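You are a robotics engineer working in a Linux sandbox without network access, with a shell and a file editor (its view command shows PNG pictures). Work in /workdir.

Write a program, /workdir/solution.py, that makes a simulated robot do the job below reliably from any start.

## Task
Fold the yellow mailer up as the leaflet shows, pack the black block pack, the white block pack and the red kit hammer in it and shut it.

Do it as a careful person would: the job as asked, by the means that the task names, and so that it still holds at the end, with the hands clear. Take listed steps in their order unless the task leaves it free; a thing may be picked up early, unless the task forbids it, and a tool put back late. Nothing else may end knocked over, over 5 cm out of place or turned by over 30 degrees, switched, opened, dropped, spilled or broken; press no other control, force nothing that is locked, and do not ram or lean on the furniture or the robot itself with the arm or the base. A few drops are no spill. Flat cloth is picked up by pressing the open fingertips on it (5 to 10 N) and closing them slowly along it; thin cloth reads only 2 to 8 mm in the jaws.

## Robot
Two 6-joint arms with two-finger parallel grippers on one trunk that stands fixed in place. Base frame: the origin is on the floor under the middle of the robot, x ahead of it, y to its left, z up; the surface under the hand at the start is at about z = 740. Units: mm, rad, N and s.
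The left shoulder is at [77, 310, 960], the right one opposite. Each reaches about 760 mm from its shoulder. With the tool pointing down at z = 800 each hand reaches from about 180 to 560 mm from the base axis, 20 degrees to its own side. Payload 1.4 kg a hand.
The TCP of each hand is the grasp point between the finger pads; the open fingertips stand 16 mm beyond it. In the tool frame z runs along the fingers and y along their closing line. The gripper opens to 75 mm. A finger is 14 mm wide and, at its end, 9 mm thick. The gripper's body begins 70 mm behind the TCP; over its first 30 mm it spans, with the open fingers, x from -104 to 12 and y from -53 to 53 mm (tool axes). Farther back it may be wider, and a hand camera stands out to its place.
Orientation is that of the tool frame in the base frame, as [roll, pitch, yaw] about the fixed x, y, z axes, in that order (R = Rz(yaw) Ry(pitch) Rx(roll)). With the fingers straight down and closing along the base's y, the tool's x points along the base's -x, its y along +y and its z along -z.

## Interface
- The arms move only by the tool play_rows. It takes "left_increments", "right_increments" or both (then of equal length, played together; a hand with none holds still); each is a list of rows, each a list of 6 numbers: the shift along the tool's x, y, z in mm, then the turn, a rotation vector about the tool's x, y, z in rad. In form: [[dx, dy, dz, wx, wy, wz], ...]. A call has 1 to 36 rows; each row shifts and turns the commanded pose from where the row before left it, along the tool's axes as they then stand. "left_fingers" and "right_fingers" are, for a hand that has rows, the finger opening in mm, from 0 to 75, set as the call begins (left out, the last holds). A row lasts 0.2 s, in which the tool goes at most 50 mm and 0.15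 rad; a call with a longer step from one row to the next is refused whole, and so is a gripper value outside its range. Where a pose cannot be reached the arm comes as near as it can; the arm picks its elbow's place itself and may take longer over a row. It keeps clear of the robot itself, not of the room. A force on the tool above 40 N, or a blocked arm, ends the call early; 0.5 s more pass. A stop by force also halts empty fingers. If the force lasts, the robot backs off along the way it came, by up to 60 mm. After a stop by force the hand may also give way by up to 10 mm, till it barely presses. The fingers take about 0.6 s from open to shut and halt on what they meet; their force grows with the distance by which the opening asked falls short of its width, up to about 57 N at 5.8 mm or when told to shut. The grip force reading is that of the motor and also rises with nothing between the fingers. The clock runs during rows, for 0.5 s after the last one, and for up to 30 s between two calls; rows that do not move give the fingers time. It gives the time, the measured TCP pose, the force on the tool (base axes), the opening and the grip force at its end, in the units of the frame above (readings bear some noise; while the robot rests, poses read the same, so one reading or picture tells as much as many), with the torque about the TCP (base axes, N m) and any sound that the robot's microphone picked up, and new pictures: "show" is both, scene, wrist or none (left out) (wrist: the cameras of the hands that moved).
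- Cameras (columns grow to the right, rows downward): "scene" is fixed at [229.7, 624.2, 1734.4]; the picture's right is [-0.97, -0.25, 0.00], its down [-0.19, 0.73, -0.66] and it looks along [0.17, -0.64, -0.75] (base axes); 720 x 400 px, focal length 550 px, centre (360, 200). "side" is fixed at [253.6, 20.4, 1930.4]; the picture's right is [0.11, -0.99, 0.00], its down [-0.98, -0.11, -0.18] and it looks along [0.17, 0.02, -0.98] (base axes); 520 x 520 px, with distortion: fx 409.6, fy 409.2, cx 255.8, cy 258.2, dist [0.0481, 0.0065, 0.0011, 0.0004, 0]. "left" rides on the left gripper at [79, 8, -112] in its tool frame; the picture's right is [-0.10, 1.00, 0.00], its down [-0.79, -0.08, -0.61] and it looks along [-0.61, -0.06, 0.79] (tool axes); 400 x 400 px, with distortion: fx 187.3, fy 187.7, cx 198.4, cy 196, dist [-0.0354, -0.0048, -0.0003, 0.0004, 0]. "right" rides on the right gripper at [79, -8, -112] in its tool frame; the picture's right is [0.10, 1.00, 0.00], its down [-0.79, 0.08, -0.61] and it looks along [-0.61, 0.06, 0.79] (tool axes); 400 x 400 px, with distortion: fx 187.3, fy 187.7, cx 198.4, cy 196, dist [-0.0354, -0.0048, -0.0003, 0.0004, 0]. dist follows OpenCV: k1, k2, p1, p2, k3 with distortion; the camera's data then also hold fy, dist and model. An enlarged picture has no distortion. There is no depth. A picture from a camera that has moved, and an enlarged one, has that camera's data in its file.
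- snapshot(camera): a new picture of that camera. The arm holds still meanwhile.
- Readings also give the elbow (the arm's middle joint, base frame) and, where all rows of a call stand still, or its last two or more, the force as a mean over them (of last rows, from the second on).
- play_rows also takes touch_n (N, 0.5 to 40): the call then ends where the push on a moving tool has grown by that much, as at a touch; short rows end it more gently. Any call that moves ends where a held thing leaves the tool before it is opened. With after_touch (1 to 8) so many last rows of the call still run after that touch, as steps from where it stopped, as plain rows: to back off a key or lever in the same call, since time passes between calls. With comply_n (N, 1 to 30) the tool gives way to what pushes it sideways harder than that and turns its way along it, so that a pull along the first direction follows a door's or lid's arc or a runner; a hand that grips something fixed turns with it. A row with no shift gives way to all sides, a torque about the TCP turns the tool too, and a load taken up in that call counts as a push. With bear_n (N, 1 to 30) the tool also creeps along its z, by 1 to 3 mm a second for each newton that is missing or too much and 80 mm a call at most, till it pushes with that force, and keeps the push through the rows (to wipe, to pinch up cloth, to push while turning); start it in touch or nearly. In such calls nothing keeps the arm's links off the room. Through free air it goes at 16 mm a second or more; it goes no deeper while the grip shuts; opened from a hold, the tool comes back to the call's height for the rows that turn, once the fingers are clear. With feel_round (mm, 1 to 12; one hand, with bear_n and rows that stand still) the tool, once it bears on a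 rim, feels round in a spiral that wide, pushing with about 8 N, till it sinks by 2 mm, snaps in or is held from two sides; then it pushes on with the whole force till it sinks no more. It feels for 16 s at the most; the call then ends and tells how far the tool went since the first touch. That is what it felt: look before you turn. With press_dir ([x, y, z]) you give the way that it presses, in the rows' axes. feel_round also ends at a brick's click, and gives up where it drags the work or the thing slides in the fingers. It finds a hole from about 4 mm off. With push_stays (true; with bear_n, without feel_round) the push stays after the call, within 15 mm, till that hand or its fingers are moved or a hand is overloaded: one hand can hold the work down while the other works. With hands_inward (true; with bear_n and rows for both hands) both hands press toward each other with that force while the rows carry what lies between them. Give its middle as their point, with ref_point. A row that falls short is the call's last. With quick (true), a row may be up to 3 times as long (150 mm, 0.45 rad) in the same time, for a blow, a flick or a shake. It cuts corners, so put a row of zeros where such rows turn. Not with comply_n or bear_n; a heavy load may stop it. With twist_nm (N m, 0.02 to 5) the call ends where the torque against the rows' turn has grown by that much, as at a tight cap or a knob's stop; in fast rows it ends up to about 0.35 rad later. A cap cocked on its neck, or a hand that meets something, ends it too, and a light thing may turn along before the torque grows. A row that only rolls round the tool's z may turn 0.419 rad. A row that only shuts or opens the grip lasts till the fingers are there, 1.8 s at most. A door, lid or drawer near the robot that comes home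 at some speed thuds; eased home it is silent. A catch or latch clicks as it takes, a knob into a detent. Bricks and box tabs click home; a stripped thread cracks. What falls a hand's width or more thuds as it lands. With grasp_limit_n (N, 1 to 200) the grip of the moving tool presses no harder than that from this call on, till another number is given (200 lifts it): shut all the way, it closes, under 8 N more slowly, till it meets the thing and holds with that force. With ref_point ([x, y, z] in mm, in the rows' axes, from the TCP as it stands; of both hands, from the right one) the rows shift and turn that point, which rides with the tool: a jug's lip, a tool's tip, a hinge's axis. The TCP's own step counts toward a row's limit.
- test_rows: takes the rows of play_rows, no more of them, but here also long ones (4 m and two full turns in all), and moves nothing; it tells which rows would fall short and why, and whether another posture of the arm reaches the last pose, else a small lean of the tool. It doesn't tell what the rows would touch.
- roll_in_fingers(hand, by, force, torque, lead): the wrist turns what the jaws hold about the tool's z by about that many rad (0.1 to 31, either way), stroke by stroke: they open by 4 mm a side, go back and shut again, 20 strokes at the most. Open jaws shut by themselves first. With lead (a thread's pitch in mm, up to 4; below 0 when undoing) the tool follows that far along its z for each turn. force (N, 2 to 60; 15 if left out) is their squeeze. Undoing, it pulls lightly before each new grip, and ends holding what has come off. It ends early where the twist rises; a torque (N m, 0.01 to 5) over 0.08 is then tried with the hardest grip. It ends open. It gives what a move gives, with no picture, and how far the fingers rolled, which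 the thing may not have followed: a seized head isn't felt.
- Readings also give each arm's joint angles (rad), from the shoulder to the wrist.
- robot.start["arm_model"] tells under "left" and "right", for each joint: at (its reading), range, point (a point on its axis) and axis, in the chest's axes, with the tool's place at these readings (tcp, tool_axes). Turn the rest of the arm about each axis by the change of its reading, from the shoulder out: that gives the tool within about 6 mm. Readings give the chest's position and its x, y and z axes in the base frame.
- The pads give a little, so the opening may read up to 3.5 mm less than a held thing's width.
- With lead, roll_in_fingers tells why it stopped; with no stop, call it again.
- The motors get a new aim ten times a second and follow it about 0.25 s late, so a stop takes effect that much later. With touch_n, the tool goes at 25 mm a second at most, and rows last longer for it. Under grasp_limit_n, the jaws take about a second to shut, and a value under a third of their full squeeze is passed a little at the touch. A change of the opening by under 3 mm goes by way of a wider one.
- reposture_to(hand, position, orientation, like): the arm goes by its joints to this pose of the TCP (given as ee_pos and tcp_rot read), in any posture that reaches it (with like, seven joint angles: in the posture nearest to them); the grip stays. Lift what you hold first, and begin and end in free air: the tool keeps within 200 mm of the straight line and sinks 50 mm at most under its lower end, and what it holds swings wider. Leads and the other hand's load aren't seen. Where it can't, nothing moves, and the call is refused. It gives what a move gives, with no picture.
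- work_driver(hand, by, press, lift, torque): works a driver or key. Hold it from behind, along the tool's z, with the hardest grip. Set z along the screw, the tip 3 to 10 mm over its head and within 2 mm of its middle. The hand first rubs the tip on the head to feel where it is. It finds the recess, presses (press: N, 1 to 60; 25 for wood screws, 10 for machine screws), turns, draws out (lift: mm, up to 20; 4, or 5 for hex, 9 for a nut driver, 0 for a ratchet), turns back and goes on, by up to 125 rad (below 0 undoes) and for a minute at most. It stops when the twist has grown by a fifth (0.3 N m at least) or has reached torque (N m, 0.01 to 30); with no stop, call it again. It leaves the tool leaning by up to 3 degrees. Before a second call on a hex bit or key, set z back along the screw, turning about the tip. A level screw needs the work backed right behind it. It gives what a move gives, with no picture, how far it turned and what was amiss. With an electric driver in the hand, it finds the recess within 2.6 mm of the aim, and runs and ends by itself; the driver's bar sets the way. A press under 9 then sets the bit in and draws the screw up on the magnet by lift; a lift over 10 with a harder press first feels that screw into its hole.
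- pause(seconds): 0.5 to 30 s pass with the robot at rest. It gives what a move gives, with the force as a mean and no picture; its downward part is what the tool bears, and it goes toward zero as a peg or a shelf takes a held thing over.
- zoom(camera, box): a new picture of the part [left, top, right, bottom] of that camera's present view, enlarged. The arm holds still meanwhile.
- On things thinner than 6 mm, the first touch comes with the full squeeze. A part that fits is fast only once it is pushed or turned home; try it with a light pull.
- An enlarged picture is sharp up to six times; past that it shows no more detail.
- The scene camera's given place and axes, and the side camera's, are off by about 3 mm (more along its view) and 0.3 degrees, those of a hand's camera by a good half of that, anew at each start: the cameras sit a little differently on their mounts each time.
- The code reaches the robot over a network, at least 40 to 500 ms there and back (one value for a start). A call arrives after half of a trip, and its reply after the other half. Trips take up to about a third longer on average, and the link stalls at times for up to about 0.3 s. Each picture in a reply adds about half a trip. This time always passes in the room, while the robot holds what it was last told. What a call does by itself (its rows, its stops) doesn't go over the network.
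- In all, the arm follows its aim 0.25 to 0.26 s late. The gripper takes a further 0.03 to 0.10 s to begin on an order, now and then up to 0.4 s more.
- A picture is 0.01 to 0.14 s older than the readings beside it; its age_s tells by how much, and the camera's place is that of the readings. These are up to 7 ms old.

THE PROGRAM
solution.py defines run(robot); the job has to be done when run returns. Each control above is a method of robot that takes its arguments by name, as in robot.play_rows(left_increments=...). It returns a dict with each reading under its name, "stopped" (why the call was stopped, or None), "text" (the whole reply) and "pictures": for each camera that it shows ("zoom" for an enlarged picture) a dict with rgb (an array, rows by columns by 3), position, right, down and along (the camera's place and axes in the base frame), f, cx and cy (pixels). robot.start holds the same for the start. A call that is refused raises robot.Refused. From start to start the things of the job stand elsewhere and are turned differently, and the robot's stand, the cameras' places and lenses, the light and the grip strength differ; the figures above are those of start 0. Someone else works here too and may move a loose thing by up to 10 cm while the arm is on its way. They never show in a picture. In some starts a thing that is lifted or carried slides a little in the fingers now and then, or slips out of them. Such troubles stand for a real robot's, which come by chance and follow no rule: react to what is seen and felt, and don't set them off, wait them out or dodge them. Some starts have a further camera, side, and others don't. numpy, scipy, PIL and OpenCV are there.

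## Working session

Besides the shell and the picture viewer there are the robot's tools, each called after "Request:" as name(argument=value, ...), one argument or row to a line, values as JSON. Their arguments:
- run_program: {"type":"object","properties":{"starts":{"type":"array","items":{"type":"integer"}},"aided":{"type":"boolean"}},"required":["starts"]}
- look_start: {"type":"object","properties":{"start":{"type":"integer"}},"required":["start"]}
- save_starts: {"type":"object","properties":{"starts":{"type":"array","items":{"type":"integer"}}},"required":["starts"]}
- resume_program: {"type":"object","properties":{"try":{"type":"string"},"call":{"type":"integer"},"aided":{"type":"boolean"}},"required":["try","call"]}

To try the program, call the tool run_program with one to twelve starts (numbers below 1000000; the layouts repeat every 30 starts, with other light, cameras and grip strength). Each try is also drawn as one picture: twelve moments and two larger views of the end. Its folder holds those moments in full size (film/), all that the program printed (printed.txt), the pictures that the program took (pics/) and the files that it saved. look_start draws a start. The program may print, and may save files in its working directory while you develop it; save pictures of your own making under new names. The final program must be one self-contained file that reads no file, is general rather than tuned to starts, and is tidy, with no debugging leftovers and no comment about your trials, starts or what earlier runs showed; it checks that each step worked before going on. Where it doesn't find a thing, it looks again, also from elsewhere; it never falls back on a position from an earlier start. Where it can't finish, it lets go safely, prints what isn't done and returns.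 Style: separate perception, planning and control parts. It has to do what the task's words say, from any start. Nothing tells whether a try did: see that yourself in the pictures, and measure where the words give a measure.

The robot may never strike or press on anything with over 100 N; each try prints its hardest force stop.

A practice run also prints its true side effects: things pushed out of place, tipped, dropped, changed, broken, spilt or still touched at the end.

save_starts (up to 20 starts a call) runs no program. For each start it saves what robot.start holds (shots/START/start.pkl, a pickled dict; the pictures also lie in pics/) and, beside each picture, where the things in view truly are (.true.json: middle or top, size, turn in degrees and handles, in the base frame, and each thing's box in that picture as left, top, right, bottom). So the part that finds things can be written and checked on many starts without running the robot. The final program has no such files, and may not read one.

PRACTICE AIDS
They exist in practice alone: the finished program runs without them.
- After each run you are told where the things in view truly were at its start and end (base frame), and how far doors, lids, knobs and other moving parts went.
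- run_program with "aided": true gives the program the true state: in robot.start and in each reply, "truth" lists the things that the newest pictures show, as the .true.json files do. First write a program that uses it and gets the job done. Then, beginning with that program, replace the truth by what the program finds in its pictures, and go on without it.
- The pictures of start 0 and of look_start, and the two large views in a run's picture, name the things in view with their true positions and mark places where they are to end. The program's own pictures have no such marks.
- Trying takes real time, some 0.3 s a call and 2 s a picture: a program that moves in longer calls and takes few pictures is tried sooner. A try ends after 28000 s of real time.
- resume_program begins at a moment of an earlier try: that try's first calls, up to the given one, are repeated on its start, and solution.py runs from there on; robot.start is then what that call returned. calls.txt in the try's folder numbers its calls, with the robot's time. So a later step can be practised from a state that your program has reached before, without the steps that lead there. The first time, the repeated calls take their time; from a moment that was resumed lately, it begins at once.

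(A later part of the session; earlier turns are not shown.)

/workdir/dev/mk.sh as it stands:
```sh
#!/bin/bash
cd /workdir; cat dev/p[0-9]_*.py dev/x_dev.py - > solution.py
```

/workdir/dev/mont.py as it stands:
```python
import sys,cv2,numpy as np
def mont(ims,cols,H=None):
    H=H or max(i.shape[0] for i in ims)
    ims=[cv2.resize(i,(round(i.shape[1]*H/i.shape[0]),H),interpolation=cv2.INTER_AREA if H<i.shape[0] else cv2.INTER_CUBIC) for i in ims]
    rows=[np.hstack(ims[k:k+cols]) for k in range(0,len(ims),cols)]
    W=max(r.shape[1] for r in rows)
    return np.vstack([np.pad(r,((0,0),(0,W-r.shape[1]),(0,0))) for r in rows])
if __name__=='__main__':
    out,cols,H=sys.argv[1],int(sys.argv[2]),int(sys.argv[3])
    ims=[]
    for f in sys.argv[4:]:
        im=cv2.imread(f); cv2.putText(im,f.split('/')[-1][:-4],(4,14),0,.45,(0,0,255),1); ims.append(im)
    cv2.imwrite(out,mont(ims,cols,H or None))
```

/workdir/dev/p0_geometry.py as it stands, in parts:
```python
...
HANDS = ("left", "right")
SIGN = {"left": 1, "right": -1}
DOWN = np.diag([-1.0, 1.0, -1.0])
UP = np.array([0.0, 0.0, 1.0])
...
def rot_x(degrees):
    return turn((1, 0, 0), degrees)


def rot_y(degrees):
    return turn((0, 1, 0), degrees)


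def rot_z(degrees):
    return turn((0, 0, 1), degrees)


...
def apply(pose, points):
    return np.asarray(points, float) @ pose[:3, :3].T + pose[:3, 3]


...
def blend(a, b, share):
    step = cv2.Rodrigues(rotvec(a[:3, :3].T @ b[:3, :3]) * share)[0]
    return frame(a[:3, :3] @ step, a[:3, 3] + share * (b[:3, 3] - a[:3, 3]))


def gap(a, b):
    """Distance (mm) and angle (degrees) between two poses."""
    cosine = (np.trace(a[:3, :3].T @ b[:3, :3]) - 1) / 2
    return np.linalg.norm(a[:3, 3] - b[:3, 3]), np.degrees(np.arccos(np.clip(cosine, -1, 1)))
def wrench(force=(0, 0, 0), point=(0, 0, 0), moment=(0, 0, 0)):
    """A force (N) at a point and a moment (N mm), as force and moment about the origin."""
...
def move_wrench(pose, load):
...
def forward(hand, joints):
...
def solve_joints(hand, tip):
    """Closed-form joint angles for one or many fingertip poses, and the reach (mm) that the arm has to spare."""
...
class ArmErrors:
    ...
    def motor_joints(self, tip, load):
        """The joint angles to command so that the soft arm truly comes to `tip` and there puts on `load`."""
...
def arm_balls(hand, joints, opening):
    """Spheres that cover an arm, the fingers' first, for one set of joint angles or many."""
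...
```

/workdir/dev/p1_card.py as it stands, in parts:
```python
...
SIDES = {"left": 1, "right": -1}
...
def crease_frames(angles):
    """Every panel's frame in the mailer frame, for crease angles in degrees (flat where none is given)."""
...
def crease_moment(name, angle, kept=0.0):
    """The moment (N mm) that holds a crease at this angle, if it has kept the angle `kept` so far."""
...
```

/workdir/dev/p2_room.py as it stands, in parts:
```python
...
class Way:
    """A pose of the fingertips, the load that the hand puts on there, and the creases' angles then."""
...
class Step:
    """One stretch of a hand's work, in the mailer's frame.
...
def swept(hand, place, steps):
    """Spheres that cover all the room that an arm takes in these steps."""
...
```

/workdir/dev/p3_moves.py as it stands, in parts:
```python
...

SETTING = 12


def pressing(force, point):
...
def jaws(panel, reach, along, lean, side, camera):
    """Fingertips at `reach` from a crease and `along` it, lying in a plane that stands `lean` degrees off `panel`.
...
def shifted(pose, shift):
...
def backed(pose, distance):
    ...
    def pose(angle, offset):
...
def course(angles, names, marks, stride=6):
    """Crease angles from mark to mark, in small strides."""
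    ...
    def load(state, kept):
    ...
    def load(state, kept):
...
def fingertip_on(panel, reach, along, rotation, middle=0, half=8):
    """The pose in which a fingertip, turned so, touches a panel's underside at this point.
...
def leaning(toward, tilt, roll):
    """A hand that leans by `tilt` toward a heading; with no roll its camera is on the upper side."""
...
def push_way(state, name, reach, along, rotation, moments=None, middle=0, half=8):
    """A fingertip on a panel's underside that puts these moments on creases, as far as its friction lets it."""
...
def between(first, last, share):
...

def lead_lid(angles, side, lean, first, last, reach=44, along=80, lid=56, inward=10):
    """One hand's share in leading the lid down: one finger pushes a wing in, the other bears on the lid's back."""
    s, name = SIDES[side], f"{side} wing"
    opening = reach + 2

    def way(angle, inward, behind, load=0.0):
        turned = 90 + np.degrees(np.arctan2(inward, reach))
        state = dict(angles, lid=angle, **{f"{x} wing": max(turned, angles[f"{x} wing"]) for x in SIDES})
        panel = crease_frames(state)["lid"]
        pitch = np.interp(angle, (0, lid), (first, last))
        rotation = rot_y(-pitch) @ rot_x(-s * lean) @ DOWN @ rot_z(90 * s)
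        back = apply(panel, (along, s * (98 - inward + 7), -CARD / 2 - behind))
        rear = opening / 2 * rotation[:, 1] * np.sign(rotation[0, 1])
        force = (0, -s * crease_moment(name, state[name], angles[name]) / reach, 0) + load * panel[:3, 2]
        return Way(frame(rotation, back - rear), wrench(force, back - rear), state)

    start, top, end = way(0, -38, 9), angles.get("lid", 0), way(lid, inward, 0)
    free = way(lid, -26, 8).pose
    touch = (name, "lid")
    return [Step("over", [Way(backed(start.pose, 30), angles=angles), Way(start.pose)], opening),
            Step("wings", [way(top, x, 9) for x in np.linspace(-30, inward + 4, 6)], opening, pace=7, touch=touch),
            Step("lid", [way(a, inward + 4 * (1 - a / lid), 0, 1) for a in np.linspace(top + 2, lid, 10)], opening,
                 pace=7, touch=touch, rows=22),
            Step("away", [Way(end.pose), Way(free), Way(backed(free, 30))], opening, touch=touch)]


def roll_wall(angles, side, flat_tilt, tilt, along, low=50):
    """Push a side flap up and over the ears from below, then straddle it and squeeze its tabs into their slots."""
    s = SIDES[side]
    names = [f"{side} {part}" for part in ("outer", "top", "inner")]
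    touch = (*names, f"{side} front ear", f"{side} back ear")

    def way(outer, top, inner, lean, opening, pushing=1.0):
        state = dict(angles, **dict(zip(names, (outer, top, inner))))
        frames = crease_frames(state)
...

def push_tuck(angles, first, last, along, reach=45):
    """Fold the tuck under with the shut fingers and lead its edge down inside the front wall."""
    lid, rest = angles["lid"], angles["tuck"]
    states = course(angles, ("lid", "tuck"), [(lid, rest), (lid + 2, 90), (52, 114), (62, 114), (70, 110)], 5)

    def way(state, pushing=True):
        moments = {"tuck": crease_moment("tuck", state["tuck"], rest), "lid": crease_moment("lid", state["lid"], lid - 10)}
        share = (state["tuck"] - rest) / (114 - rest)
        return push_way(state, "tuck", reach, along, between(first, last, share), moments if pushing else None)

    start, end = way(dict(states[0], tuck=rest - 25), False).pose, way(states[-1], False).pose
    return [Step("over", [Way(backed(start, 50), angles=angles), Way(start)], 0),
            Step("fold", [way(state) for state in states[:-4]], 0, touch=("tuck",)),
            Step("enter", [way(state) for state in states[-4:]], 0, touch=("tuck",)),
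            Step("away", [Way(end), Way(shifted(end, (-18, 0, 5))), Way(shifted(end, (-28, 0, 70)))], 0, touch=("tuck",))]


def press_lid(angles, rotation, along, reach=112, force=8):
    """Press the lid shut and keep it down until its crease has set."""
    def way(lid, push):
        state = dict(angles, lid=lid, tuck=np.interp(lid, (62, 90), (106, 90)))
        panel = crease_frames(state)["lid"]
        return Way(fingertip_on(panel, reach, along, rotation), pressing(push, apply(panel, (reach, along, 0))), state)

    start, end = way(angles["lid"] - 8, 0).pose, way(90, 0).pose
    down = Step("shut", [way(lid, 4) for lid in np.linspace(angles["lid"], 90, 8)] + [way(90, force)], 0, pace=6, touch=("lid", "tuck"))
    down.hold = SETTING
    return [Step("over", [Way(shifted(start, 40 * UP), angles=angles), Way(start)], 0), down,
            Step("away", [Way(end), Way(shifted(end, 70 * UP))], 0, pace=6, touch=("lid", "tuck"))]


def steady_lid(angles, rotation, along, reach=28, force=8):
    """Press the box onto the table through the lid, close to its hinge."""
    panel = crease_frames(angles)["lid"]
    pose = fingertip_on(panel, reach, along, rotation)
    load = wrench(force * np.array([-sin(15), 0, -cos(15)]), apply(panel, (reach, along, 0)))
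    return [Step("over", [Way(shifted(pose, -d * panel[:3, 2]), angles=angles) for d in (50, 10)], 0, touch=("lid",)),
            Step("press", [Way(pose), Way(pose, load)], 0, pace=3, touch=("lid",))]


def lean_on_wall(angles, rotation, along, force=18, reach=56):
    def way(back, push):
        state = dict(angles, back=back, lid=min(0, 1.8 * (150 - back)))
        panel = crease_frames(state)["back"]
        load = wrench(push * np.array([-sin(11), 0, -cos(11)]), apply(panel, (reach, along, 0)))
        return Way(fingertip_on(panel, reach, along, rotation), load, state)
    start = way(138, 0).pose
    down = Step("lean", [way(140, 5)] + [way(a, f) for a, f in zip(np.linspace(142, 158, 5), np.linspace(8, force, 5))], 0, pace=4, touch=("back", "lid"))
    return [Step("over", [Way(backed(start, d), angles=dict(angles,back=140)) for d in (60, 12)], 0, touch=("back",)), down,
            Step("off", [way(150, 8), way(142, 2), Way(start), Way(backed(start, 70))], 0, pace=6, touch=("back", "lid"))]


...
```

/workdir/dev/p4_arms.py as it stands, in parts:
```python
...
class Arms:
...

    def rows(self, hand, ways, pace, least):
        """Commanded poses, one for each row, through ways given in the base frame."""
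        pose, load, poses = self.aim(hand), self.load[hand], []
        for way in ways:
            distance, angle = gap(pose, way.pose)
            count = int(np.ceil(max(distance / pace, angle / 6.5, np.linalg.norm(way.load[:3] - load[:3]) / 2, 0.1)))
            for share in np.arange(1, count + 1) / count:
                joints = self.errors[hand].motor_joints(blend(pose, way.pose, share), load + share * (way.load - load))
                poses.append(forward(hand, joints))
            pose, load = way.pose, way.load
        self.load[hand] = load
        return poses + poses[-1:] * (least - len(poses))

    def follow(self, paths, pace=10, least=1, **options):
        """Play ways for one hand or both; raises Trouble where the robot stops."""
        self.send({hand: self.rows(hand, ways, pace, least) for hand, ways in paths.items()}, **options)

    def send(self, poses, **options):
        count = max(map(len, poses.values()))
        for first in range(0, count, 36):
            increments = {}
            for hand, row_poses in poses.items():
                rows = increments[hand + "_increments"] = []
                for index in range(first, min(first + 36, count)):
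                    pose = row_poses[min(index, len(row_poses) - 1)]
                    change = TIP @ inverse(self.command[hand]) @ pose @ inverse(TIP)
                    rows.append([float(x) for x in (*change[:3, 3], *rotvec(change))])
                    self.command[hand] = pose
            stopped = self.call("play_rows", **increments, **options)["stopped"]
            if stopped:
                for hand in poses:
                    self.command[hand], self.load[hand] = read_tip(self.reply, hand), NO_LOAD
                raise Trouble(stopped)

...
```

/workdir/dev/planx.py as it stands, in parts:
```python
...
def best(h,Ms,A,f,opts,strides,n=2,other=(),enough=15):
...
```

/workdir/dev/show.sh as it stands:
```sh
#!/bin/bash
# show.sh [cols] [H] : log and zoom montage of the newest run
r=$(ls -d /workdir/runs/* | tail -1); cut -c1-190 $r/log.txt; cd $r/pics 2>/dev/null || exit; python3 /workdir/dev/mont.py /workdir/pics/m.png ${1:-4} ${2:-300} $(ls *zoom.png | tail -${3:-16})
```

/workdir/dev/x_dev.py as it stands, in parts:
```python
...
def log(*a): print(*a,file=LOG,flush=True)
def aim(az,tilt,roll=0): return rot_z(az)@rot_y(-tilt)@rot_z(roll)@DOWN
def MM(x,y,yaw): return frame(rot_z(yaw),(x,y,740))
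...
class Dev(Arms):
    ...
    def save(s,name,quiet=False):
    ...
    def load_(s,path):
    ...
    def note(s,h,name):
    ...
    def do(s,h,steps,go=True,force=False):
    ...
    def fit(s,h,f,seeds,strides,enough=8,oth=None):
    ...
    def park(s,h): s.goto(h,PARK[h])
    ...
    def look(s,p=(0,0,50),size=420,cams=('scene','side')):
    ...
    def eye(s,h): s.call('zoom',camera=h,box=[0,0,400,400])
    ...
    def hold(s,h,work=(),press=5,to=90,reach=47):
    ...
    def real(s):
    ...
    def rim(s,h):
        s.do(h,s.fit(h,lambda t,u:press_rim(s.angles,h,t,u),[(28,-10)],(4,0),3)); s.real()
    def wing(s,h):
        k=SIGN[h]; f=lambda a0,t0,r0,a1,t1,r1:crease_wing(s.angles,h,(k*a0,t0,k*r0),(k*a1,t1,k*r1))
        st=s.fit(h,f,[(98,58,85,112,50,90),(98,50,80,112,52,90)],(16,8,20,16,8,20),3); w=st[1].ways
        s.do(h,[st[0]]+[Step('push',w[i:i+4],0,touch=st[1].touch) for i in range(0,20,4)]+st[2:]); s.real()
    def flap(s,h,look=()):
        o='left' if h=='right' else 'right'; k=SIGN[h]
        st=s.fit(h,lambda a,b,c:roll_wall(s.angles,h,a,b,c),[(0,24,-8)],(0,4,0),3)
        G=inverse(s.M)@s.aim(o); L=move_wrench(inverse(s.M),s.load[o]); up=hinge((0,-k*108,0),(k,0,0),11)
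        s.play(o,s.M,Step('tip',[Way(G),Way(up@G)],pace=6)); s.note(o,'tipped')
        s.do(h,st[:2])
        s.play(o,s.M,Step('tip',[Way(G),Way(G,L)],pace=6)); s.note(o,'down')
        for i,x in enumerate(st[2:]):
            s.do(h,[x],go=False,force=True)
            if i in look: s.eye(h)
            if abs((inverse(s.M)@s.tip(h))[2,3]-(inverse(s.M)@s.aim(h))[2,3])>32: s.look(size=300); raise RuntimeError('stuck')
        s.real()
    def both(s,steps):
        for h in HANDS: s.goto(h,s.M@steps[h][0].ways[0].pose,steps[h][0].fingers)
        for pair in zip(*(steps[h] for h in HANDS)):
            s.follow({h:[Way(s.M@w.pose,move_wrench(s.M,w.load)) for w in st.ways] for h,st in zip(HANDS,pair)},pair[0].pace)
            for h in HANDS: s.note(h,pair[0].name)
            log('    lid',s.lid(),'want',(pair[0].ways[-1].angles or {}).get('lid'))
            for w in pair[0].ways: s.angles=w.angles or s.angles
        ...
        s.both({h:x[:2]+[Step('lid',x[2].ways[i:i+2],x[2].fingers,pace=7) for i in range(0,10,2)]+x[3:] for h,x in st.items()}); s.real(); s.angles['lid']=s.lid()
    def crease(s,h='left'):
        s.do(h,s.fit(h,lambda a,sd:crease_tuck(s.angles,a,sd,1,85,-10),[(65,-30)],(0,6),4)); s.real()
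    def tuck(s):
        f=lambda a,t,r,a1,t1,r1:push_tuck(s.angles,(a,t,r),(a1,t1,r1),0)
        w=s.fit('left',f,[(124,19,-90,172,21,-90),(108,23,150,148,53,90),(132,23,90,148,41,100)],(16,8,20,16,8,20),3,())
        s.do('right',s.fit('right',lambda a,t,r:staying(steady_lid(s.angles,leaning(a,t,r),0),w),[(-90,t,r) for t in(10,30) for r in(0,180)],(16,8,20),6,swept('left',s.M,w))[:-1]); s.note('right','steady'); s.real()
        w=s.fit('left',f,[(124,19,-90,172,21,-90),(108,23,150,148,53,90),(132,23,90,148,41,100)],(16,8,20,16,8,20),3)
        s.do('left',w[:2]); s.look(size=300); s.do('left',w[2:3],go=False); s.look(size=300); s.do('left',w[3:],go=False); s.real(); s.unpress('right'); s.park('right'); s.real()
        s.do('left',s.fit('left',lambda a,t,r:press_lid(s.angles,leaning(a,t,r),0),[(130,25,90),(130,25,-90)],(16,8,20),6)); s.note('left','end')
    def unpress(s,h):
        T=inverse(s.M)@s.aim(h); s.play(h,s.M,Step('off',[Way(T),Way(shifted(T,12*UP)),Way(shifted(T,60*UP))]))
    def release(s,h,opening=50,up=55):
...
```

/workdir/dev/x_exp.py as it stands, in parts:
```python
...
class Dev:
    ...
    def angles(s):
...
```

Request:
resume_program(
  try="075_start0",
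  call=286,
  aided=true,
)

```text
start 0: the program ran to its end; ended at 828 s after 34 calls; force stops 0; side effects: none; picture: runs/077_start0/film.png
truly, at the start (base frame, mm): yellow mailer middle [382.0, -214.0, 741.0], turned -98.0 degrees; black block pack middle [414.0, 159.0, 756.0], turned -121.0 degrees; yellow mailer inside top [386.0, -214.0, 743.0], turned -98.0 degrees; white block pack middle [490.0, 122.0, 756.0], turned -118.0 degrees; red kit hammer middle [605.0, 65.0, 756.0], turned -26.0 degrees; black two-by-six brick middle [374.0, 441.0, 746.0], turned -91.0 degrees; black two-by-six brick middle [324.0, 438.0, 746.0], turned 92.0 degrees; yellow two-by-two brick middle [423.0, 453.0, 746.0], turned 95.0 degrees; white base plate middle [380.0, 579.0, 742.0], turned -88.0 degrees; black two-by-four brick middle [426.0, 395.0, 746.0], turned 86.0 degrees; yellow mailer front wall middle [282.0, -200.0, 741.0], turned to 0.0 degrees (shut 90.0, open 0.0); black two-by-four brick middle [374.0, 364.0, 746.0], turned 88.0 degrees; black two-by-four brick middle [324.0, 362.0, 746.0], turned -90.0 degrees; yellow mailer left front ear middle [302.0, -66.0, 741.0], turned to -0.0 degrees (shut 90.0, open 0.0); yellow mailer left outer wall middle [403.0, -71.0, 741.0], turned to 0.0 degrees (shut 90.0, open 0.0); black two-by-four brick middle [420.0, 329.0, 746.0], turned -88.0 degrees
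truly, at the end (base frame, mm): yellow mailer middle [354.0, -94.0, 741.0], turned -97.0 degrees; black block pack middle [414.0, 160.0, 756.0], turned -121.0 degrees; yellow mailer inside top [358.0, -94.0, 743.0], turned -97.0 degrees; white block pack middle [490.0, 122.0, 756.0], turned -118.0 degrees; red kit hammer middle [605.0, 66.0, 756.0], turned -26.0 degrees; yellow mailer right lid wing middle [374.0, -206.0, 875.0], turned to 63.4 degrees (shut 90.0, open 0.0); yellow mailer left lid wing middle [401.0, 12.0, 875.0], turned to 60.2 degrees (shut 90.0, open 0.0); yellow mailer right wall top middle [342.0, -198.0, 813.0], turned to 83.7 degrees (shut 90.0, open 0.0); yellow mailer left wall top middle [367.0, 11.0, 813.0], turned to 78.6 degrees (shut 90.0, open 0.0); yellow mailer right outer wall middle [342.0, -202.0, 777.0], turned to 89.7 degrees (shut 90.0, open 0.0); yellow mailer left outer wall middle [367.0, 14.0, 777.0], turned to 89.7 degrees (shut 90.0, open 0.0); yellow mailer right inner wall middle [342.0, -195.0, 778.0], turned to 95.7 degrees (shut 90.0, open 0.0); yellow mailer left inner wall middle [366.0, 7.0, 779.0], turned to 100.7 degrees (shut 90.0, open 0.0); yellow mailer right front ear middle [306.0, -194.0, 776.0], turned to 89.6 degrees (shut 90.0, open 0.0); yellow mailer lid middle [411.0, -101.0, 877.0], turned to 6.1 degrees (shut 90.0, open 0.0); yellow mailer tuck flap middle [377.0, -97.0, 960.0], turned to 47.4 degrees (shut 90.0, open 0.0)
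truly, parts that move: yellow mailer front wall turns from 90 (shut) to 0 (open) degrees: 0 at the start, 0 to 90.1 on the way, 90 at the end; yellow mailer left front ear turns from 90 (shut) to 0 (open) degrees: -0 at the start, -0 to 89.6 on the way, 89.6 at the end; yellow mailer left outer wall turns from 90 (shut) to 0 (open) degrees: 0 at the start, 0 to 89.7 on the way, 89.7 at the end; yellow mailer right lid wing turns from 90 (shut) to 0 (open) degrees: 62.3 at the start, 62.2 to 114.1 on the way, 63.4 at the end; yellow mailer right wall top turns from 90 (shut) to 0 (open) degrees: 83.7 at the start, 83.7 to 83.7 on the way, 83.7 at the end; yellow mailer right outer wall turns from 90 (shut) to 0 (open) degrees: 89.7 at the start, 89.6 to 89.7 on the way, 89.7 at the end; yellow mailer right inner wall turns from 90 (shut) to 0 (open) degrees: 95.7 at the start, 95.7 to 95.7 on the way, 95.7 at the end; yellow mailer lid turns from 90 (shut) to 0 (open) degrees: -1.3 at the start, -2.7 to 18.4 on the way, 6.1 at the end
saved creased at call 308
saved led at call 320
```

```bash
cd /workdir; dev/show.sh 3 400 3
```

```text
  fit [ 58 -32   1] 9
289 down r [-66 -58  53] err [0 0 4] 0deg f [ 0.9  1.8 -5. ] w 36.5 | [405, -151, 741, -9, 0] lfe=89
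290 close r [-67 -58  53] err [0 0 4] 0deg f [ 0.9  1.9 -5. ] w 2.7 | [408, -152, 742, -9, 0] 
291 swing r [-65 -58  53] err [0 0 5] 1deg f [ 0.8  1.9 -5.1] w 2.7 | [409, -152, 742, -9, 0] 
292 pressed r [-66 -59  52] err [ 0 -1  3] 1deg f [ 0.6  1.5 -8.8] w 2.7 | [409, -152, 741, -9, 0] 
  carry reach [38, 38, 39]
293 carry r [-62 -61  53] err [ 3 -3  5] 1deg f [  0.5   2.8 -10.6] w 2.7 | [392, -96, 741, -4, 0] 
  fit [ 65. -36.] 4
296 down l [ 72  67 230] err [1 2 1] 0deg f [ 0.2 -0.5 -0.4] w 37.0 | [392, -96, 741, -4, 0] 
297 close l [ 73  67 231] err [2 2 2] 0deg f [ 0.2 -0.6 -0.5] w 12.7 | [392, -96, 741, -4, 0] tf=9
298 squeeze l [ 49  69 225] err [ 0  4 -1] 1deg f [ 0.5 -0.8 -0.4] w 2.5 | [393, -96, 741, -4, 0] tf=24 l=5 bw=87
300 swing l [ 61  72 202] err [ 2  7 -5] 2deg f [ 2.2 -0.3  0.8] w 2.4 | [393, -95, 741, -4, 0] tf=82 l=-2 bw=84
301 swing l [ 49  73 215] err [ 7  8 -4] 2deg f [-4.3  0.7  2.5] w 2.4 | [392, -93, 742, -3, 0] tf=52 l=3
302 let go l [ 46  68 214] err [ 4  3 -6] 1deg f [-3.3  1.3  2.5] w 40.2 | [392, -93, 742, -3, 0] tf=47
307 released r [-73 -86  95] err [-1 -2  0] 1deg f [ 0.3  0.6 -0.8] w 50.2 | [392, -93, 741, -3, 0] 
  fit [64.  0. 30.] 8
  fit [56. -2. 15.] 2
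311 over l [ 71 144 155] err [2 1 4] 0deg f [ 0.3 -1.2 -1.2] w 46.0 | [392, -93, 741, -3, 0] 
311 over r [  68 -146  150] err [-1 -3 -1] 1deg f [ 0.5  0.8 -0.2] w 46.6 | [392, -93, 741, -3, 0] 
    lid -5 want None
312 wings l [ 66  85 158] err [-1 -6  7] 2deg f [ 0.3 -2.7 -0.8] w 46.0 | [394, -90, 744, -4, 1] rlw=114 llw=103
312 wings r [ 66 -86 156] err [-1  5  5] 1deg f [ 0.2  2.3 -0.8] w 46.2 | [394, -90, 744, -4, 1] 
    lid -6 want 1.3
313 lid l [ 42  86 153] err [-6 -6  3] 3deg f [ 0.1 -2.6 -0.5] w 46.0 | [369, -91, 741, -5, 0] 
313 lid r [ 38 -85 155] err [-9  6  3] 3deg f [ 0.7  2.3 -1. ] w 46.7 | [369, -91, 741, -5, 0] 
    lid -5 want 9.155555555555555
314 lid l [ 27  86 150] err [-5 -6  5] 3deg f [-0.1 -2.4 -1. ] w 46.4 | [365, -91, 741, -5, 0] rlw=110 l=5
314 lid r [ 23 -87 151] err [-9  6  3] 2deg f [ 0.5  2.4 -1.2] w 46.7 | [365, -91, 741, -5, 0] 
    lid 0 want 20.86666666666667
315 lid l [ 12  87 145] err [-5 -7  8] 3deg f [ 0.3 -3.  -2.1] w 46.4 | [365, -91, 741, -5, 0] llw=106 l=8
315 lid r [  8 -86 146] err [-8  7  5] 2deg f [ 0.6  2.  -1.8] w 46.4 | [365, -91, 741, -5, 0] 
    lid 6 want 32.577777777777776
316 lid l [  3  86 136] err [-1 -8 10] 3deg f [-0.2 -2.2 -2. ] w 46.5 | [365, -91, 741, -5, 0] llw=108 l=12
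316 lid r [ -2 -86 140] err [-5  9  9] 3deg f [ 0.9  2.7 -3.7] w 46.9 | [365, -91, 741, -5, 0] 
    lid 13 want 44.28888888888889
317 lid l [ -6  87 128] err [ 1 -8 15] 3deg f [ 0.6 -3.6 -3.6] w 46.3 | [365, -91, 741, -4, 0] rlw=112 l=18
317 lid r [-10 -84 133] err [-1 11 15] 4deg f [ 1.2  2.9 -5.3] w 46.9 | [365, -91, 741, -4, 0] 
    lid 19 want 56.0
318 away l [ -6 158 129] err [ 2  0 -1] 0deg f [-0.9  0.9  1. ] w 46.4 | [354, -94, 741, -7, 0] rlw=63 llw=60 l=6
318 away r [ -11 -156  144] err [-2  0  3] 0deg f [ 1.3  1.4 -2.2] w 46.6 | [354, -94, 741, -7, 0] 
    lid 7 want None
```

```bash
cd /workdir
python3 - <<'E'
p='dev/p3_moves.py'; s=open(p).read()
a=s.index("def lead_lid("); b=s.index("def roll_wall(")
s=s[:a]+'''def fold_wing(angles, side, lean, pitch, along, most=126, reach=44, opening=50):
    """Push a wing of the lid round with one finger, then squeeze it flat against the lid, so that it stays upright.

    The lid gives way at first, and must be back up when the wing nears the rim."""
    s, name = SIDES[side], f"{side} wing"
    rest, lid = angles.get(name, 0), angles.get("lid", 0)
    touch = (name, "lid")

    def way(angle, pushing=True):
        give = np.interp(angle - rest, (0, 15, 45, 80, 105), (6, 24, 20, 4, 0)) if pushing and rest < 30 else 0
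        rotation = rot_y(-pitch * np.clip(1 - angle / 110, 0, 1)) @ rot_x(-s * lean) @ DOWN @ rot_z(90 * s)
        state = dict(angles, lid=lid + give, **{name: angle})
        moments = {name: crease_moment(name, angle, rest), "lid": 5 * give} if pushing else None
        way = push_way(state, name, reach, -s * along, rotation, moments, -np.sign(rotation[0, 1]) * (opening / 2 + 4), 4)
        way.angles = dict(state, lid=lid + give / 2)
        return way

    start, there = way(rest - 17, False).pose, [way(a) for a in np.linspace(rest, most, 20)]
    beside = shifted(start, 26 * crease_frames(angles)[name][:3, 0])
    end = there[-1].pose
    shut = shifted(end, (crease_frames(angles)["lid"][0, 3] - 3 - end[0, 3], 0, 0))
    free = shifted(end, (0, s * 45, 0))
    return [Step("over", [Way(backed(beside, 40), angles=angles), Way(backed(beside, 20)), Way(beside), Way(start)], opening),
            Step("push", there, opening, touch=touch),
            Step("squeeze", [Way(shut, angles=dict(angles, **{name: 175}))], 0, 6, grip=200, pace=6, touch=touch, rows=7),
            Step("open", [Way(end, angles=there[-1].angles)], opening, pace=6, touch=touch),
            Step("away", [Way(free, angles=dict(angles, **{name: 95})), Way(backed(free, 30))], opening, touch=touch)]


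'''+s[b:]
a=s.index("def push_tuck("); b=s.index("def press_lid(")
s=s[:a]+'''def push_tuck(angles, first, last, along, reach=42, most=118):
    """Bring the lid down by its tuck, fold the tuck under with the shut fingers and lead it in behind the front wall."""
    lid, rest = angles["lid"], angles["tuck"]

    def way(state, pushing=True):
        moments = {"tuck": crease_moment("tuck", state["tuck"], rest), "lid": crease_moment("lid", state["lid"], lid)}
        if state["tuck"] > 80:
            moments["lid"] -= 170 * min(1, (state["tuck"] - 80) / 20)
        share = (state["tuck"] + state["lid"] - 50) / 120
        return push_way(state, "tuck", reach, along, between(first, last, share), moments if pushing else None)

    def stretch(name, *marks):
        return Step(name, [way(state) for state in course(angles, ("lid", "tuck"), marks, 5)], 0, touch=("tuck",))

    start = way(dict(angles, tuck=rest - 20), False).pose
    enter = stretch("enter", (50, most), (60, most), (67, most - 4))
    end = way(dict(enter.ways[-1].angles, tuck=100), False).pose
    return [Step("over", [Way(shifted(start, 35 * UP), angles=angles), Way(start)], 0),
            stretch("lower", (lid, rest), (lid + 8, rest + 20), (46, rest + 22)),
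            stretch("fold", (46, rest + 22), (48, 95), (50, most)), enter,
            Step("away", [Way(shifted(end, (0, 0, 4))), Way(shifted(end, (-18, 0, 10))), Way(shifted(end, (-28, 0, 70)))], 0, touch=("tuck",))]


'''+s[b:]
open(p,'w').write(s)
E
cat > /tmp/a.py <<'E'
exec(open('/workdir/dev/planx.py').read())
d=pickle.load(open('/workdir/runs/075_start0/wings.pkl','rb')); A=d['angles']
def holder(h,M,A,side=32):
    k=SIGN[h]; return arm_balls(h,solve_joints(h,M@jaws(crease_frames(A)['front'],47,-58*k,0,side*k,-k))[0],3)
for M in (MM(400,-150,-10),MM(390,-90,-3)):
  print(M[:2,3])
  for h,o in (HANDS,HANDS[::-1]):
    B=dict(A,**{h+' wing':0})
    print(best(h,[M],B,lambda l,p,a:fold_wing(B,h,l,p,a),[(56,0,70),(65,10,60)],(8,10,0),2,holder(o,M,A)))
  B=dict(A,lid=0,tuck=50); B['left wing']=B['right wing']=97
  print('tuck',best('left',[M],B,lambda a,t,r,a1,t1,r1:push_tuck(B,(a,t,r),(a1,t1,r1),0),[(124,19,-90,172,21,-90),(108,23,150,148,53,90),(132,23,90,148,41,100)],(16,8,20,16,8,20),3))
  st=push_tuck(B,(124,19,-90),(172,21,-90),0)
for x in st:
  for w in x.ways: print(x.name,w.pose[:3,3],w.load[:3],w.angles and (round(w.angles['lid']),round(w.angles['tuck'])))
E
time python3 /tmp/a.py
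```

```text
[ 400. -150.]
l (77,0,60) 6 left wing@push | 6 left wing@over  ;  (76,0,70) 6 left wing@push | 9 left wing@over
r (58,2,70) -4 reach@over | -1 tuck@squeeze  ;  (59,2,60) -5 reach@over | -2 tuck@squeeze
tuck l (132,47,150,164,37,100) 0 front@enter | 5 reach@away  ;  (108,51,-110,152,13,-70) 2 front@enter | 10 tuck@fold  ;  (132,47,210,156,37,90) 0 front@enter | 6 reach@enter
[390. -90.]
l (69,-10,60) 6 left wing@push | 10 lid@squeeze  ;  (72,-10,70) 6 left wing@push | 9 tuck@squeeze
r (60,5,70) -2 reach@over | 1 tuck@squeeze  ;  (61,2,60) -2 reach@over | 1 tuck@squeeze
tuck l (100,47,250,156,41,95) 0 front@enter | 6 reach@enter  ;  (108,51,-110,180,19,-90) 1 front@enter | 9 tuck@fold  ;  (156,39,150,148,47,90) 0 front@enter | 7 lid@fold
over [ 50.7   0.  279. ] [0. 0. 0.] (0, 50)
over [ 50.7   0.  244. ] [0. 0. 0.] None
lower [ 36.1   0.  236.1] [0. 0. 0.] (0, 50)
lower [ 27.2   0.  231.8] [ 0.   0.  -0.7] (2, 55)
lower [ 18.9   0.  226.7] [ 0.2  0.  -1.4] (4, 60)
lower [ 11.3   0.  220.8] [ 0.6  0.  -2.1] (6, 65)
lower [  4.5   0.  214.4] [ 0.9  0.  -2.6] (8, 70)
lower [ -7.2   0.  207.8] [ 0.9  0.  -2.6] (13, 70)
lower [-18.2   0.  200.3] [ 1.   0.  -2.5] (18, 70)
lower [-28.5   0.  192.5] [ 1.2  0.  -2.4] (22, 71)
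lower [-38.1   0.  184. ] [ 1.3  0.  -2.4] (27, 71)
lower [-46.9   0.  174.6] [ 1.4  0.  -2.3] (32, 71)
lower [-54.8   0.  164.5] [ 1.6  0.  -2.2] (36, 72)
lower [-61.9   0.  153.9] [ 1.7  0.  -2.1] (41, 72)
lower [-68.5   0.  143.7] [ 1.8  0.  -2. ] (46, 72)
fold [-68.5   0.  143.7] [ 1.8  0.  -2. ] (46, 72)
fold [-67.9   0.  140.4] [ 2.4  0.  -2.3] (46, 77)
fold [-67.2   0.  137.1] [ 2.9  0.  -2.5] (47, 81)
fold [-66.2   0.  133.9] [ 3.7  0.  -2.5] (47, 86)
fold [-65.    0.  130.7] [ 4.4  0.  -2.4] (48, 90)
fold [-63.5   0.  127.6] [ 5.1  0.  -2.3] (48, 95)
fold [-61.9   0.  124.7] [ 5.7  0.  -2.2] (48, 100)
fold [-59.9   0.  121.8] [ 6.1  0.  -2.2] (49, 104)
fold [-57.8   0.  119.1] [ 6.3  0.  -2.3] (49, 109)
fold [-55.4   0.  116.7] [ 6.5  0.  -2.3] (50, 113)
fold [-52.8   0.  114.4] [ 6.8  0.  -2.4] (50, 118)
enter [-52.8   0.  114.4] [ 6.8  0.  -2.4] (50, 118)
enter [-56.3   0.  104. ] [ 7.   0.  -1.9] (55, 118)
enter [-58.9   0.   93.3] [ 7.1  0.  -1.4] (60, 118)
enter [-61.5   0.   86. ] [ 7.1  0.  -1. ] (64, 116)
enter [-63.6   0.   78.5] [ 7.   0.  -0.6] (67, 114)
away [-72.9   0.   85.6] [0. 0. 0.] None
away [-90.9   0.   91.6] [0. 0. 0.] None
away [-100.9    0.   151.6] [0. 0. 0.] None
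real	0m40.292s
user	0m32.084s
sys	0m0.635s
```

```bash
cd /workdir; python3 - <<'E'
p='dev/p3_moves.py'; s=open(p).read()
a=s.index("def push_tuck("); b=s.index("def press_lid(")
s=s[:a]+'''def backing(state, rest):
    """The force with which one hand holds the box by its lid against the other hand's push on the tuck."""
    push = max(0, crease_moment("tuck", state["tuck"], rest) / 42 - 2)
    return np.array([-1.2 * push, 0, -3 - 0.8 * push])


def tuck_course(angles, most=118):
    """The lid's and the tuck's angles while the tuck is folded under, and while it goes in."""
    names = ("lid", "tuck")
    return (course(angles, names, [(46, angles["tuck"] + 16), (48, 95), (50, most)], 5),
            course(angles, names, [(50, most), (60, most), (67, most - 4)], 5)[1:])


def push_tuck(angles, first, last, along, reach=42):
    """Bring the lid down by its tuck, fold the tuck under with the shut fingers and lead it in behind the front wall."""
    lid, rest = angles["lid"], angles["tuck"]

    def way(state, moments=None):
        return push_way(state, "tuck", reach, along, between(first, last, (state["tuck"] + state["lid"] - 50) / 120), moments)

    def lowering(state):
        pose = way(state).pose
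        return Way(pose, pressing(np.interp(state["lid"], (lid, lid + 8, 46), (0, 2.2, 1.1)), pose[:3, 3]), state)

    def folding(state):
        helped = STEADY_REACH * backing(state, rest) @ crease_frames(state)["lid"][:3, 2]
        return way(state, {"tuck": crease_moment("tuck", state["tuck"], rest),
                           "lid": crease_moment("lid", state["lid"], lid) - helped})

    fold, enter = tuck_course(angles)
    lower = course(angles, ("lid", "tuck"), [(lid, rest), (lid + 8, rest + 16), (46, rest + 16)], 5)
    start, end = way(dict(angles, tuck=rest - 20)).pose, way(dict(enter[-1], tuck=100)).pose
    return [Step("over", [Way(shifted(start, 35 * UP), angles=angles), Way(start)], 0),
            Step("lower", [lowering(state) for state in lower], 0, touch=("tuck",)),
            Step("fold", [folding(state) for state in fold], 0, touch=("tuck",)),
            Step("enter", [folding(state) for state in enter], 0, pace=6, touch=("tuck", "front")),
            Step("away", [Way(shifted(end, d), angles=dict(enter[-1], tuck=103)) for d in ((0, 0, 4), (-18, 0, 10), (-28, 0, 70))],
                 0, touch=("tuck",))]


def steady_lid(angles, rotation, along):
    """Hold the box by its lid, close to the hinge, while the other hand works on the tuck."""
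    def way(state, share=1.0):
        panel = crease_frames(state)["lid"]
        load = wrench(share * backing(state, angles["tuck"]), apply(panel, (STEADY_REACH, along, 0)))
        return Way(fingertip_on(panel, STEADY_REACH, along, rotation), load, state)

    fold, enter = tuck_course(angles)
    start, end = way(fold[0], 0), way(enter[-1], 0)
    normal = crease_frames(fold[0])["lid"][:3, 2]
    return [Step("over", [Way(shifted(start.pose, -d * normal), angles=fold[0]) for d in (50, 10)], 0, touch=("lid",)),
            Step("press", [start, way(fold[0])], 0, pace=3, touch=("lid",)),
            Step("fold", [way(state) for state in fold], 0, touch=("lid",)),
            Step("enter", [way(state) for state in enter], 0, touch=("lid",)),
            Step("away", [Way(end.pose, pressing(9, end.pose[:3, 3]))] * 3, 0, touch=("lid",))]


'''+s[b:]
a=s.index("def steady_lid(angles, rotation, along, reach=28"); b=s.index("def lean_on_wall(")
s=s[:a]+s[b:]
s=s.replace("SETTING = 12\n","SETTING = 12\nSTEADY_REACH = 28\n")
open(p,'w').write(s)
p='dev/p4_arms.py'; s=open(p).read()
a=s.index("    def rows(self"); b=s.index("    def send(self")
s=s[:a]+'''    def follow(self, paths, pace=10, least=1, **options):
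        """Play ways, given in the base frame, for one hand or for both in step; raises Trouble where the robot stops."""
        last, poses = [Way(self.aim(hand), self.load[hand]) for hand in paths], {hand: [] for hand in paths}
        for ways in zip(*paths.values()):
            strides = np.max([(*gap(a.pose, b.pose), np.linalg.norm(b.load[:3] - a.load[:3])) for a, b in zip(last, ways)], 0)
            count = int(np.ceil(max(*strides / (pace, 6.5, 2), 0.1)))
            for hand, a, b in zip(paths, last, ways):
                for share in np.arange(1, count + 1) / count:
                    joints = self.errors[hand].motor_joints(blend(a.pose, b.pose, share), a.load + share * (b.load - a.load))
                    poses[hand].append(forward(hand, joints))
                self.load[hand] = b.load
            last = ways
        self.send({hand: rows + rows[-1:] * (least - len(rows)) for hand, rows in poses.items()}, **options)

'''+s[b:]
open(p,'w').write(s)
p='dev/x_dev.py'; s=open(p).read()
a=s.index("    def both(s,steps):"); b=s.index("    def crease(s,")
s=s[:a]+'''    def both(s,**st):
        n=len(st['left'].ways)
        for i in range(0,n,4):
            s.follow({h:[Way(s.M@w.pose,move_wrench(s.M,w.load)) for w in x.ways[i:i+4]] for h,x in st.items()},st['left'].pace)
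            for h in HANDS: s.note(h,st['left'].name)
            w=st['left'].ways[i:i+4][-1]; s.angles=w.angles or s.angles; log('    lid',s.lid(),'want',round(s.angles['lid']),round(s.angles['tuck']))
'''+s[b:]
a=s.index("    def tuck(s):"); b=s.index("    def unpress(s,")
s=s[:a]+'''    def tuck(s):
        f=lambda a,t,r,a1,t1,r1:push_tuck(s.angles,(a,t,r),(a1,t1,r1),0)
        w=s.fit('left',f,[(108,51,-110,160,15,-80),(132,47,150,156,41,95)],(16,8,20,16,8,20),5,())
        r=s.fit('right',lambda a,t,r:steady_lid(s.angles,leaning(a,t,r),0),[(-90,t,r) for t in(10,30) for r in(0,180)],(16,8,20),6,swept('left',s.M,w[2:]))
        s.do('left',w[:2]); log('lid',s.lid()); s.do('right',r[:2],force=True); s.note('right','steady'); log('lid',s.lid())
        s.both(left=w[2],right=r[2]); s.look(size=300,cams=('scene',)); s.both(left=w[3],right=r[3]); s.look(size=300,cams=('scene',)); s.both(left=w[4],right=r[4]); s.real(); s.angles['lid']=s.lid(); s.save('entered')
        s.unpress('right'); s.park('right'); s.real(); s.angles['lid']=s.lid(); log('lid',s.lid()); s.look(size=300)
        s.do('left',s.fit('left',lambda a,t,r:press_lid(s.angles,leaning(a,t,r),0),[(130,25,90),(130,25,-90)],(16,8,20),6)); s.note('left','end'); log('lid',s.lid())
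'''+s[b:]
a=s.index("    def wing(s,h):"); b=s.index("    def flap(s,")
s=s[:a]+'''    def wing(s,h):
        st=s.fit(h,lambda l,p,a:fold_wing(s.angles,h,l,p,a),[(70,0,65),(59,2,65)],(8,10,0),3); w=st[1].ways
        s.do(h,[st[0]]+[Step('push',w[i:i+5],None,50,touch=st[1].touch) for i in range(0,20,5)]+st[2:]); s.real()
'''+s[b:]
open(p,'w').write(s)
E
dev/mk.sh <<'E'
def run(robot):
    d=Dev(robot); d.load_('077_start0/creased'); d.real(); d.angles['lid']=0
    d.hold('right',to=91); d.wing('left'); d.park('left'); d.release('right'); d.park('right'); d.real()
    d.hold('left',to=91); d.wing('right'); d.park('right'); d.release('left'); d.park('left'); d.real(); d.angles['lid']=d.lid(); d.look((0,0,100),420,('scene',)); d.save('winged')
    d.tuck(); d.park('left'); d.look((0,0,50),320); d.save('shut')
E
```

```text
(no output)
```

Request:
resume_program(
  try="077_start0",
  call=308,
  aided=true,
)

```text
start 0: the program ran to its end; ended at 961 s after 65 calls; force stops 0; side effects: kitbox right dust is still touched; kitbox left dust is still touched; picture: runs/078_start0/film.png
truly, at the start (base frame, mm): yellow mailer middle [382.0, -214.0, 741.0], turned -98.0 degrees; black block pack middle [414.0, 159.0, 756.0], turned -121.0 degrees; yellow mailer inside top [386.0, -214.0, 743.0], turned -98.0 degrees; white block pack middle [490.0, 122.0, 756.0], turned -118.0 degrees; red kit hammer middle [605.0, 65.0, 756.0], turned -26.0 degrees; black two-by-six brick middle [374.0, 441.0, 746.0], turned -91.0 degrees; black two-by-six brick middle [324.0, 438.0, 746.0], turned 92.0 degrees; yellow two-by-two brick middle [423.0, 453.0, 746.0], turned 95.0 degrees; white base plate middle [380.0, 579.0, 742.0], turned -88.0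 degrees; black two-by-four brick middle [426.0, 395.0, 746.0], turned 86.0 degrees; yellow mailer front wall middle [282.0, -200.0, 741.0], turned to 0.0 degrees (shut 90.0, open 0.0); black two-by-four brick middle [374.0, 364.0, 746.0], turned 88.0 degrees; black two-by-four brick middle [324.0, 362.0, 746.0], turned -90.0 degrees; yellow mailer left front ear middle [302.0, -66.0, 741.0], turned to -0.0 degrees (shut 90.0, open 0.0); yellow mailer left outer wall middle [403.0, -71.0, 741.0], turned to 0.0 degrees (shut 90.0, open 0.0); black two-by-four brick middle [420.0, 329.0, 746.0], turned -88.0 degrees
truly, at the end (base frame, mm): yellow mailer middle [238.0, -86.0, 730.0], turned -91.0 degrees; black block pack middle [414.0, 160.0, 756.0], turned -121.0 degrees; yellow mailer inside top [241.0, -86.0, 733.0], turned -91.0 degrees; white block pack middle [490.0, 122.0, 756.0], turned -118.0 degrees; red kit hammer middle [605.0, 66.0, 756.0], turned -26.0 degrees; black two-by-four brick middle [324.0, 362.0, 746.0], turned -90.0 degrees; black two-by-four brick middle [420.0, 329.0, 746.0], turned -88.0 degrees; black two-by-four brick middle [374.0, 364.0, 746.0], turned 88.0 degrees; yellow mailer left lid wing middle [201.0, 8.0, 860.0], turned to 95.1 degrees (shut 90.0, open 0.0); black two-by-four brick middle [426.0, 395.0, 746.0], turned 86.0 degrees; black two-by-six brick middle [324.0, 438.0, 746.0], turned 92.0 degrees; black two-by-six brick middle [374.0, 441.0, 746.0], turned -91.0 degrees; yellow mailer left back ear middle [255.0, 18.0, 778.0], turned to 89.6 degrees (shut 90.0, open 0.0); yellow mailer left wall top middle [206.0, 19.0, 794.0], turned to 78.6 degrees (shut 90.0, open 0.0); yellow two-by-two brick middle [423.0, 453.0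, 746.0], turned 95.0 degrees; yellow mailer left outer wall middle [223.0, 22.0, 762.0], turned to 89.7 degrees (shut 90.0, open 0.0)
truly, parts that move: yellow mailer front wall turns from 90 (shut) to 0 (open) degrees: 0 at the start, 0 to 91.1 on the way, 91 at the end; yellow mailer left front ear turns from 90 (shut) to 0 (open) degrees: -0 at the start, -0 to 89.6 on the way, 89.6 at the end; yellow mailer left outer wall turns from 90 (shut) to 0 (open) degrees: 0 at the start, 0 to 89.7 on the way, 89.7 at the end; yellow mailer right lid wing turns from 90 (shut) to 0 (open) degrees: 62.3 at the start, 62.1 to 109.2 on the way, 66.2 at the end; yellow mailer right wall top turns from 90 (shut) to 0 (open) degrees: 83.7 at the start, 83.7 to 95 on the way, 94.8 at the end; yellow mailer right outer wall turns from 90 (shut) to 0 (open) degrees: 89.7 at the start, 89.6 to 89.7 on the way, 89.7 at the end; yellow mailer right inner wall turns from 90 (shut) to 0 (open) degrees: 95.7 at the start, 84.4 to 95.7 on the way, 84.6 at the end; yellow mailer lid turns from 90 (shut) to 0 (open) degrees: -1.3 at the start, -2.7 to 21.2 on the way, 8.1 at the end
saved winged at call 347
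saved entered at call 361
saved shut at call 373
```

```bash
cd /workdir; dev/show.sh 4 300 7
```

```text
  fit [ 58. -38.   1.] 6
311 down r [-68 -56  53] err [-1  2  4] 1deg f [ 0.9  1.5 -4.1] w 36.8 | [392, -93, 741, -3, 0] 
312 close r [-67 -56  53] err [-1  2  4] 0deg f [ 0.9  1.5 -4.1] w 2.8 | [393, -94, 742, -3, 0] 
313 swing r [-66 -57  53] err [-1  1  5] 1deg f [ 0.8  1.8 -4.4] w 2.8 | [394, -93, 742, -3, 0] 
314 pressed r [-67 -57  51] err [-2  1  3] 1deg f [ 0.6  1.1 -7.8] w 2.8 | [394, -93, 742, -3, 0] 
  fit [70  0 65] 5
317 push l [ 69 115 141] err [0 0 0] 0deg f [ 0.  -1.   0.1] w 50.0 | [394, -93, 741, -3, 0] llw=64
318 push l [ 65  99 142] err [-1 -2  1] 1deg f [ 0.1 -1.5 -0. ] w 50.0 | [394, -93, 741, -3, 0] llw=85
319 push l [ 66  88 142] err [-1 -1  1] 1deg f [ 0.5 -3.3 -0.8] w 50.0 | [394, -93, 741, -3, 0] llw=101
320 push l [ 71  74 143] err [ 0 -3  2] 1deg f [ 0.8 -4.  -1.6] w 50.0 | [394, -93, 741, -3, 0] llw=123
321 squeeze l [ 69  75 144] err [-1 -1  3] 1deg f [ 0.4 -0.3 -0.7] w 4.0 | [394, -93, 741, -3, 0] llw=172 tf=35
326 released r [-70 -94  93] err [-3 -2  1] 1deg f [ 0.8  1.5 -2.3] w 49.4 | [394, -93, 741, -3, 0] tf=38
  fit [-58  32  -1] 7
330 down l [-66  60  48] err [0 2 0] 0deg f [ 0.1 -0.4 -0.4] w 35.8 | [394, -93, 741, -3, 0] llw=94
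331 close l [-65  60  49] err [1 2 0] 0deg f [ 0.  -0.5 -0.6] w 2.4 | [401, -92, 742, -3, 0] 
332 swing l [-64  58  49] err [2 0 1] 0deg f [-0.1 -0.1 -0.2] w 2.4 | [403, -94, 742, -3, 0] 
333 pressed l [-65  58  48] err [ 1  0 -1] 0deg f [-0.4  0.2 -4.4] w 2.4 | [403, -94, 742, -3, 0] 
  fit [61. -6. 65.] -1
  plan 0 reach@over | 0 tuck@squeeze
336 push r [  64 -115  139] err [-1 -1  0] 0deg f [ 0.2  1.3 -0.2] w 49.4 | [403, -94, 742, -3, 0] rlw=78
337 push r [  61 -100  142] err [-1  1  2] 1deg f [ 0.5  2.3 -0.8] w 49.4 | [403, -94, 741, -3, 0] rlw=93
338 push r [ 66 -93 142] err [ 3 -4  1] 1deg f [ 0.5  5.  -1.7] w 49.4 | [406, -91, 741, -1, 0] rlw=96
339 push r [ 71 -84 142] err [ 5 -7  2] 1deg f [ 1.   7.4 -3. ] w 49.4 | [409, -86, 741, 1, 0] rlw=99 fw=91 l=1
340 squeeze r [ 81 -91 141] err [ 12 -14   1] 3deg f [-0.9  4.4 -1.7] w 0.1 | [409, -86, 742, 1, 0] rlw=97 l=3
345 released l [-74  83  92] err [ 0  0 -3] 1deg f [-0.2  0.5  1.5] w 49.9 | [408, -87, 741, 0, 0] bw=89
  fit [ 108.   43. -110.  144.   23.  -80.] 7
  fit [-90  30 180] 9
350 lower l [-45  -6 185] err [21 -6 29] 6deg f [-1.3 -1.3 -5.4] w 0.0 | [378, -99, 741, 0, 0] tf=84 l=17 rlw=71 rwt=87 bw=91
lid 19
353 steady r [51 -4 94] err [-3 -4 -5] 1deg f [ 0.1  0.4 -1.9] w 0.1 | [378, -99, 741, 0, 0] rlw=75 riw=91
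lid 19
354 fold l [-39  -4 172] err [25 -4 28] 7deg f [ 0.8 -0.7 -5.2] w 0.0 | [378, -99, 741, 0, 0] tf=107
354 fold r [47 -3 93] err [-7 -3 -6] 2deg f [-1.4  0.1 -3. ] w 0.1 | [378, -99, 741, 0, 0] 
    lid 20 want 47 77
355 fold l [-34  -4 161] err [25 -4 30] 7deg f [ 3.4 -1.  -6. ] w 0.0 | [378, -99, 741, 0, 0] tf=132 l=21 rwt=94 riw=84
355 fold r [38 -4 89] err [-15  -4  -9] 4deg f [-3.3 -0.1 -3.9] w 0.1 | [378, -99, 741, 0, 0] 
    lid 22 want 48 95
356 fold l [-26  -6 150] err [26 -6 29] 7deg f [ 4.  -0.4 -5.3] w 0.0 | [374, -100, 741, -2, 0] tf=160
356 fold r [33 -6 87] err [-20  -6 -11] 5deg f [-4.4  0.1 -4.9] w 0.1 | [374, -100, 741, -2, 0] 
    lid 22 want 50 113
357 fold l [-26  -5 135] err [25 -5 17] 6deg f [ 2.7  0.6 -2.2] w 0.0 | [368, -99, 742, -5, 0] tf=166 rlw=70
357 fold r [26 -8 86] err [-26  -8 -12] 7deg f [-4.   0.5 -5.4] w 0.1 | [368, -99, 742, -5, 0] 
    lid 21 want 50 118
359 enter l [-30   1 105] err [33  1 23] 7deg f [ 2.  -0.6 -1.6] w 0.0 | [354, -95, 741, -10, 0] l=18
359 enter r [14 -9 82] err [-31  -9  -9] 8deg f [-3.1  1.  -6.9] w 0.1 | [354, -95, 741, -10, 0] 
    lid 19 want 67 114
361 away l [-98   1 152] err [ 2  1 -4] 1deg f [-0.9  0.3  1.7] w 0.0 | [342, -92, 742, -9, 0] tf=90 l=9
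361 away r [ 25 -14  68] err [-20 -14 -22] 6deg f [ 0.4  0.2 -2.8] w 0.1 | [342, -92, 742, -9, 0] 
    lid 11 want 67 103
lid 11
  fit [114.  25.  90.] 6
  TRANSIT -2
369 shut l [-60  21  55] err [-13  21 -20] 6deg f [ 0.1 -1.  -4.7] w 0.0 | [238, -86, 730, -1, 29] l=8 llw=96
370 end l [-45   2 140] err [ 2  2 -5] 1deg f [-0.4  0.5  1.7] w 0.0 | [238, -86, 730, -1, 29] rlw=66
lid 37
```

```bash
cd /workdir; dev/mk.sh <<'E'
def run(robot):
    d=Dev(robot); d.load_('078_start0/a339'); d.look((40,-80,150),260); d.eye('right'); d.eye('left')
    for k,t in d.truth.items(): log(k,t.get('now'),t['centre'])
E
```

```text
(no output)
```

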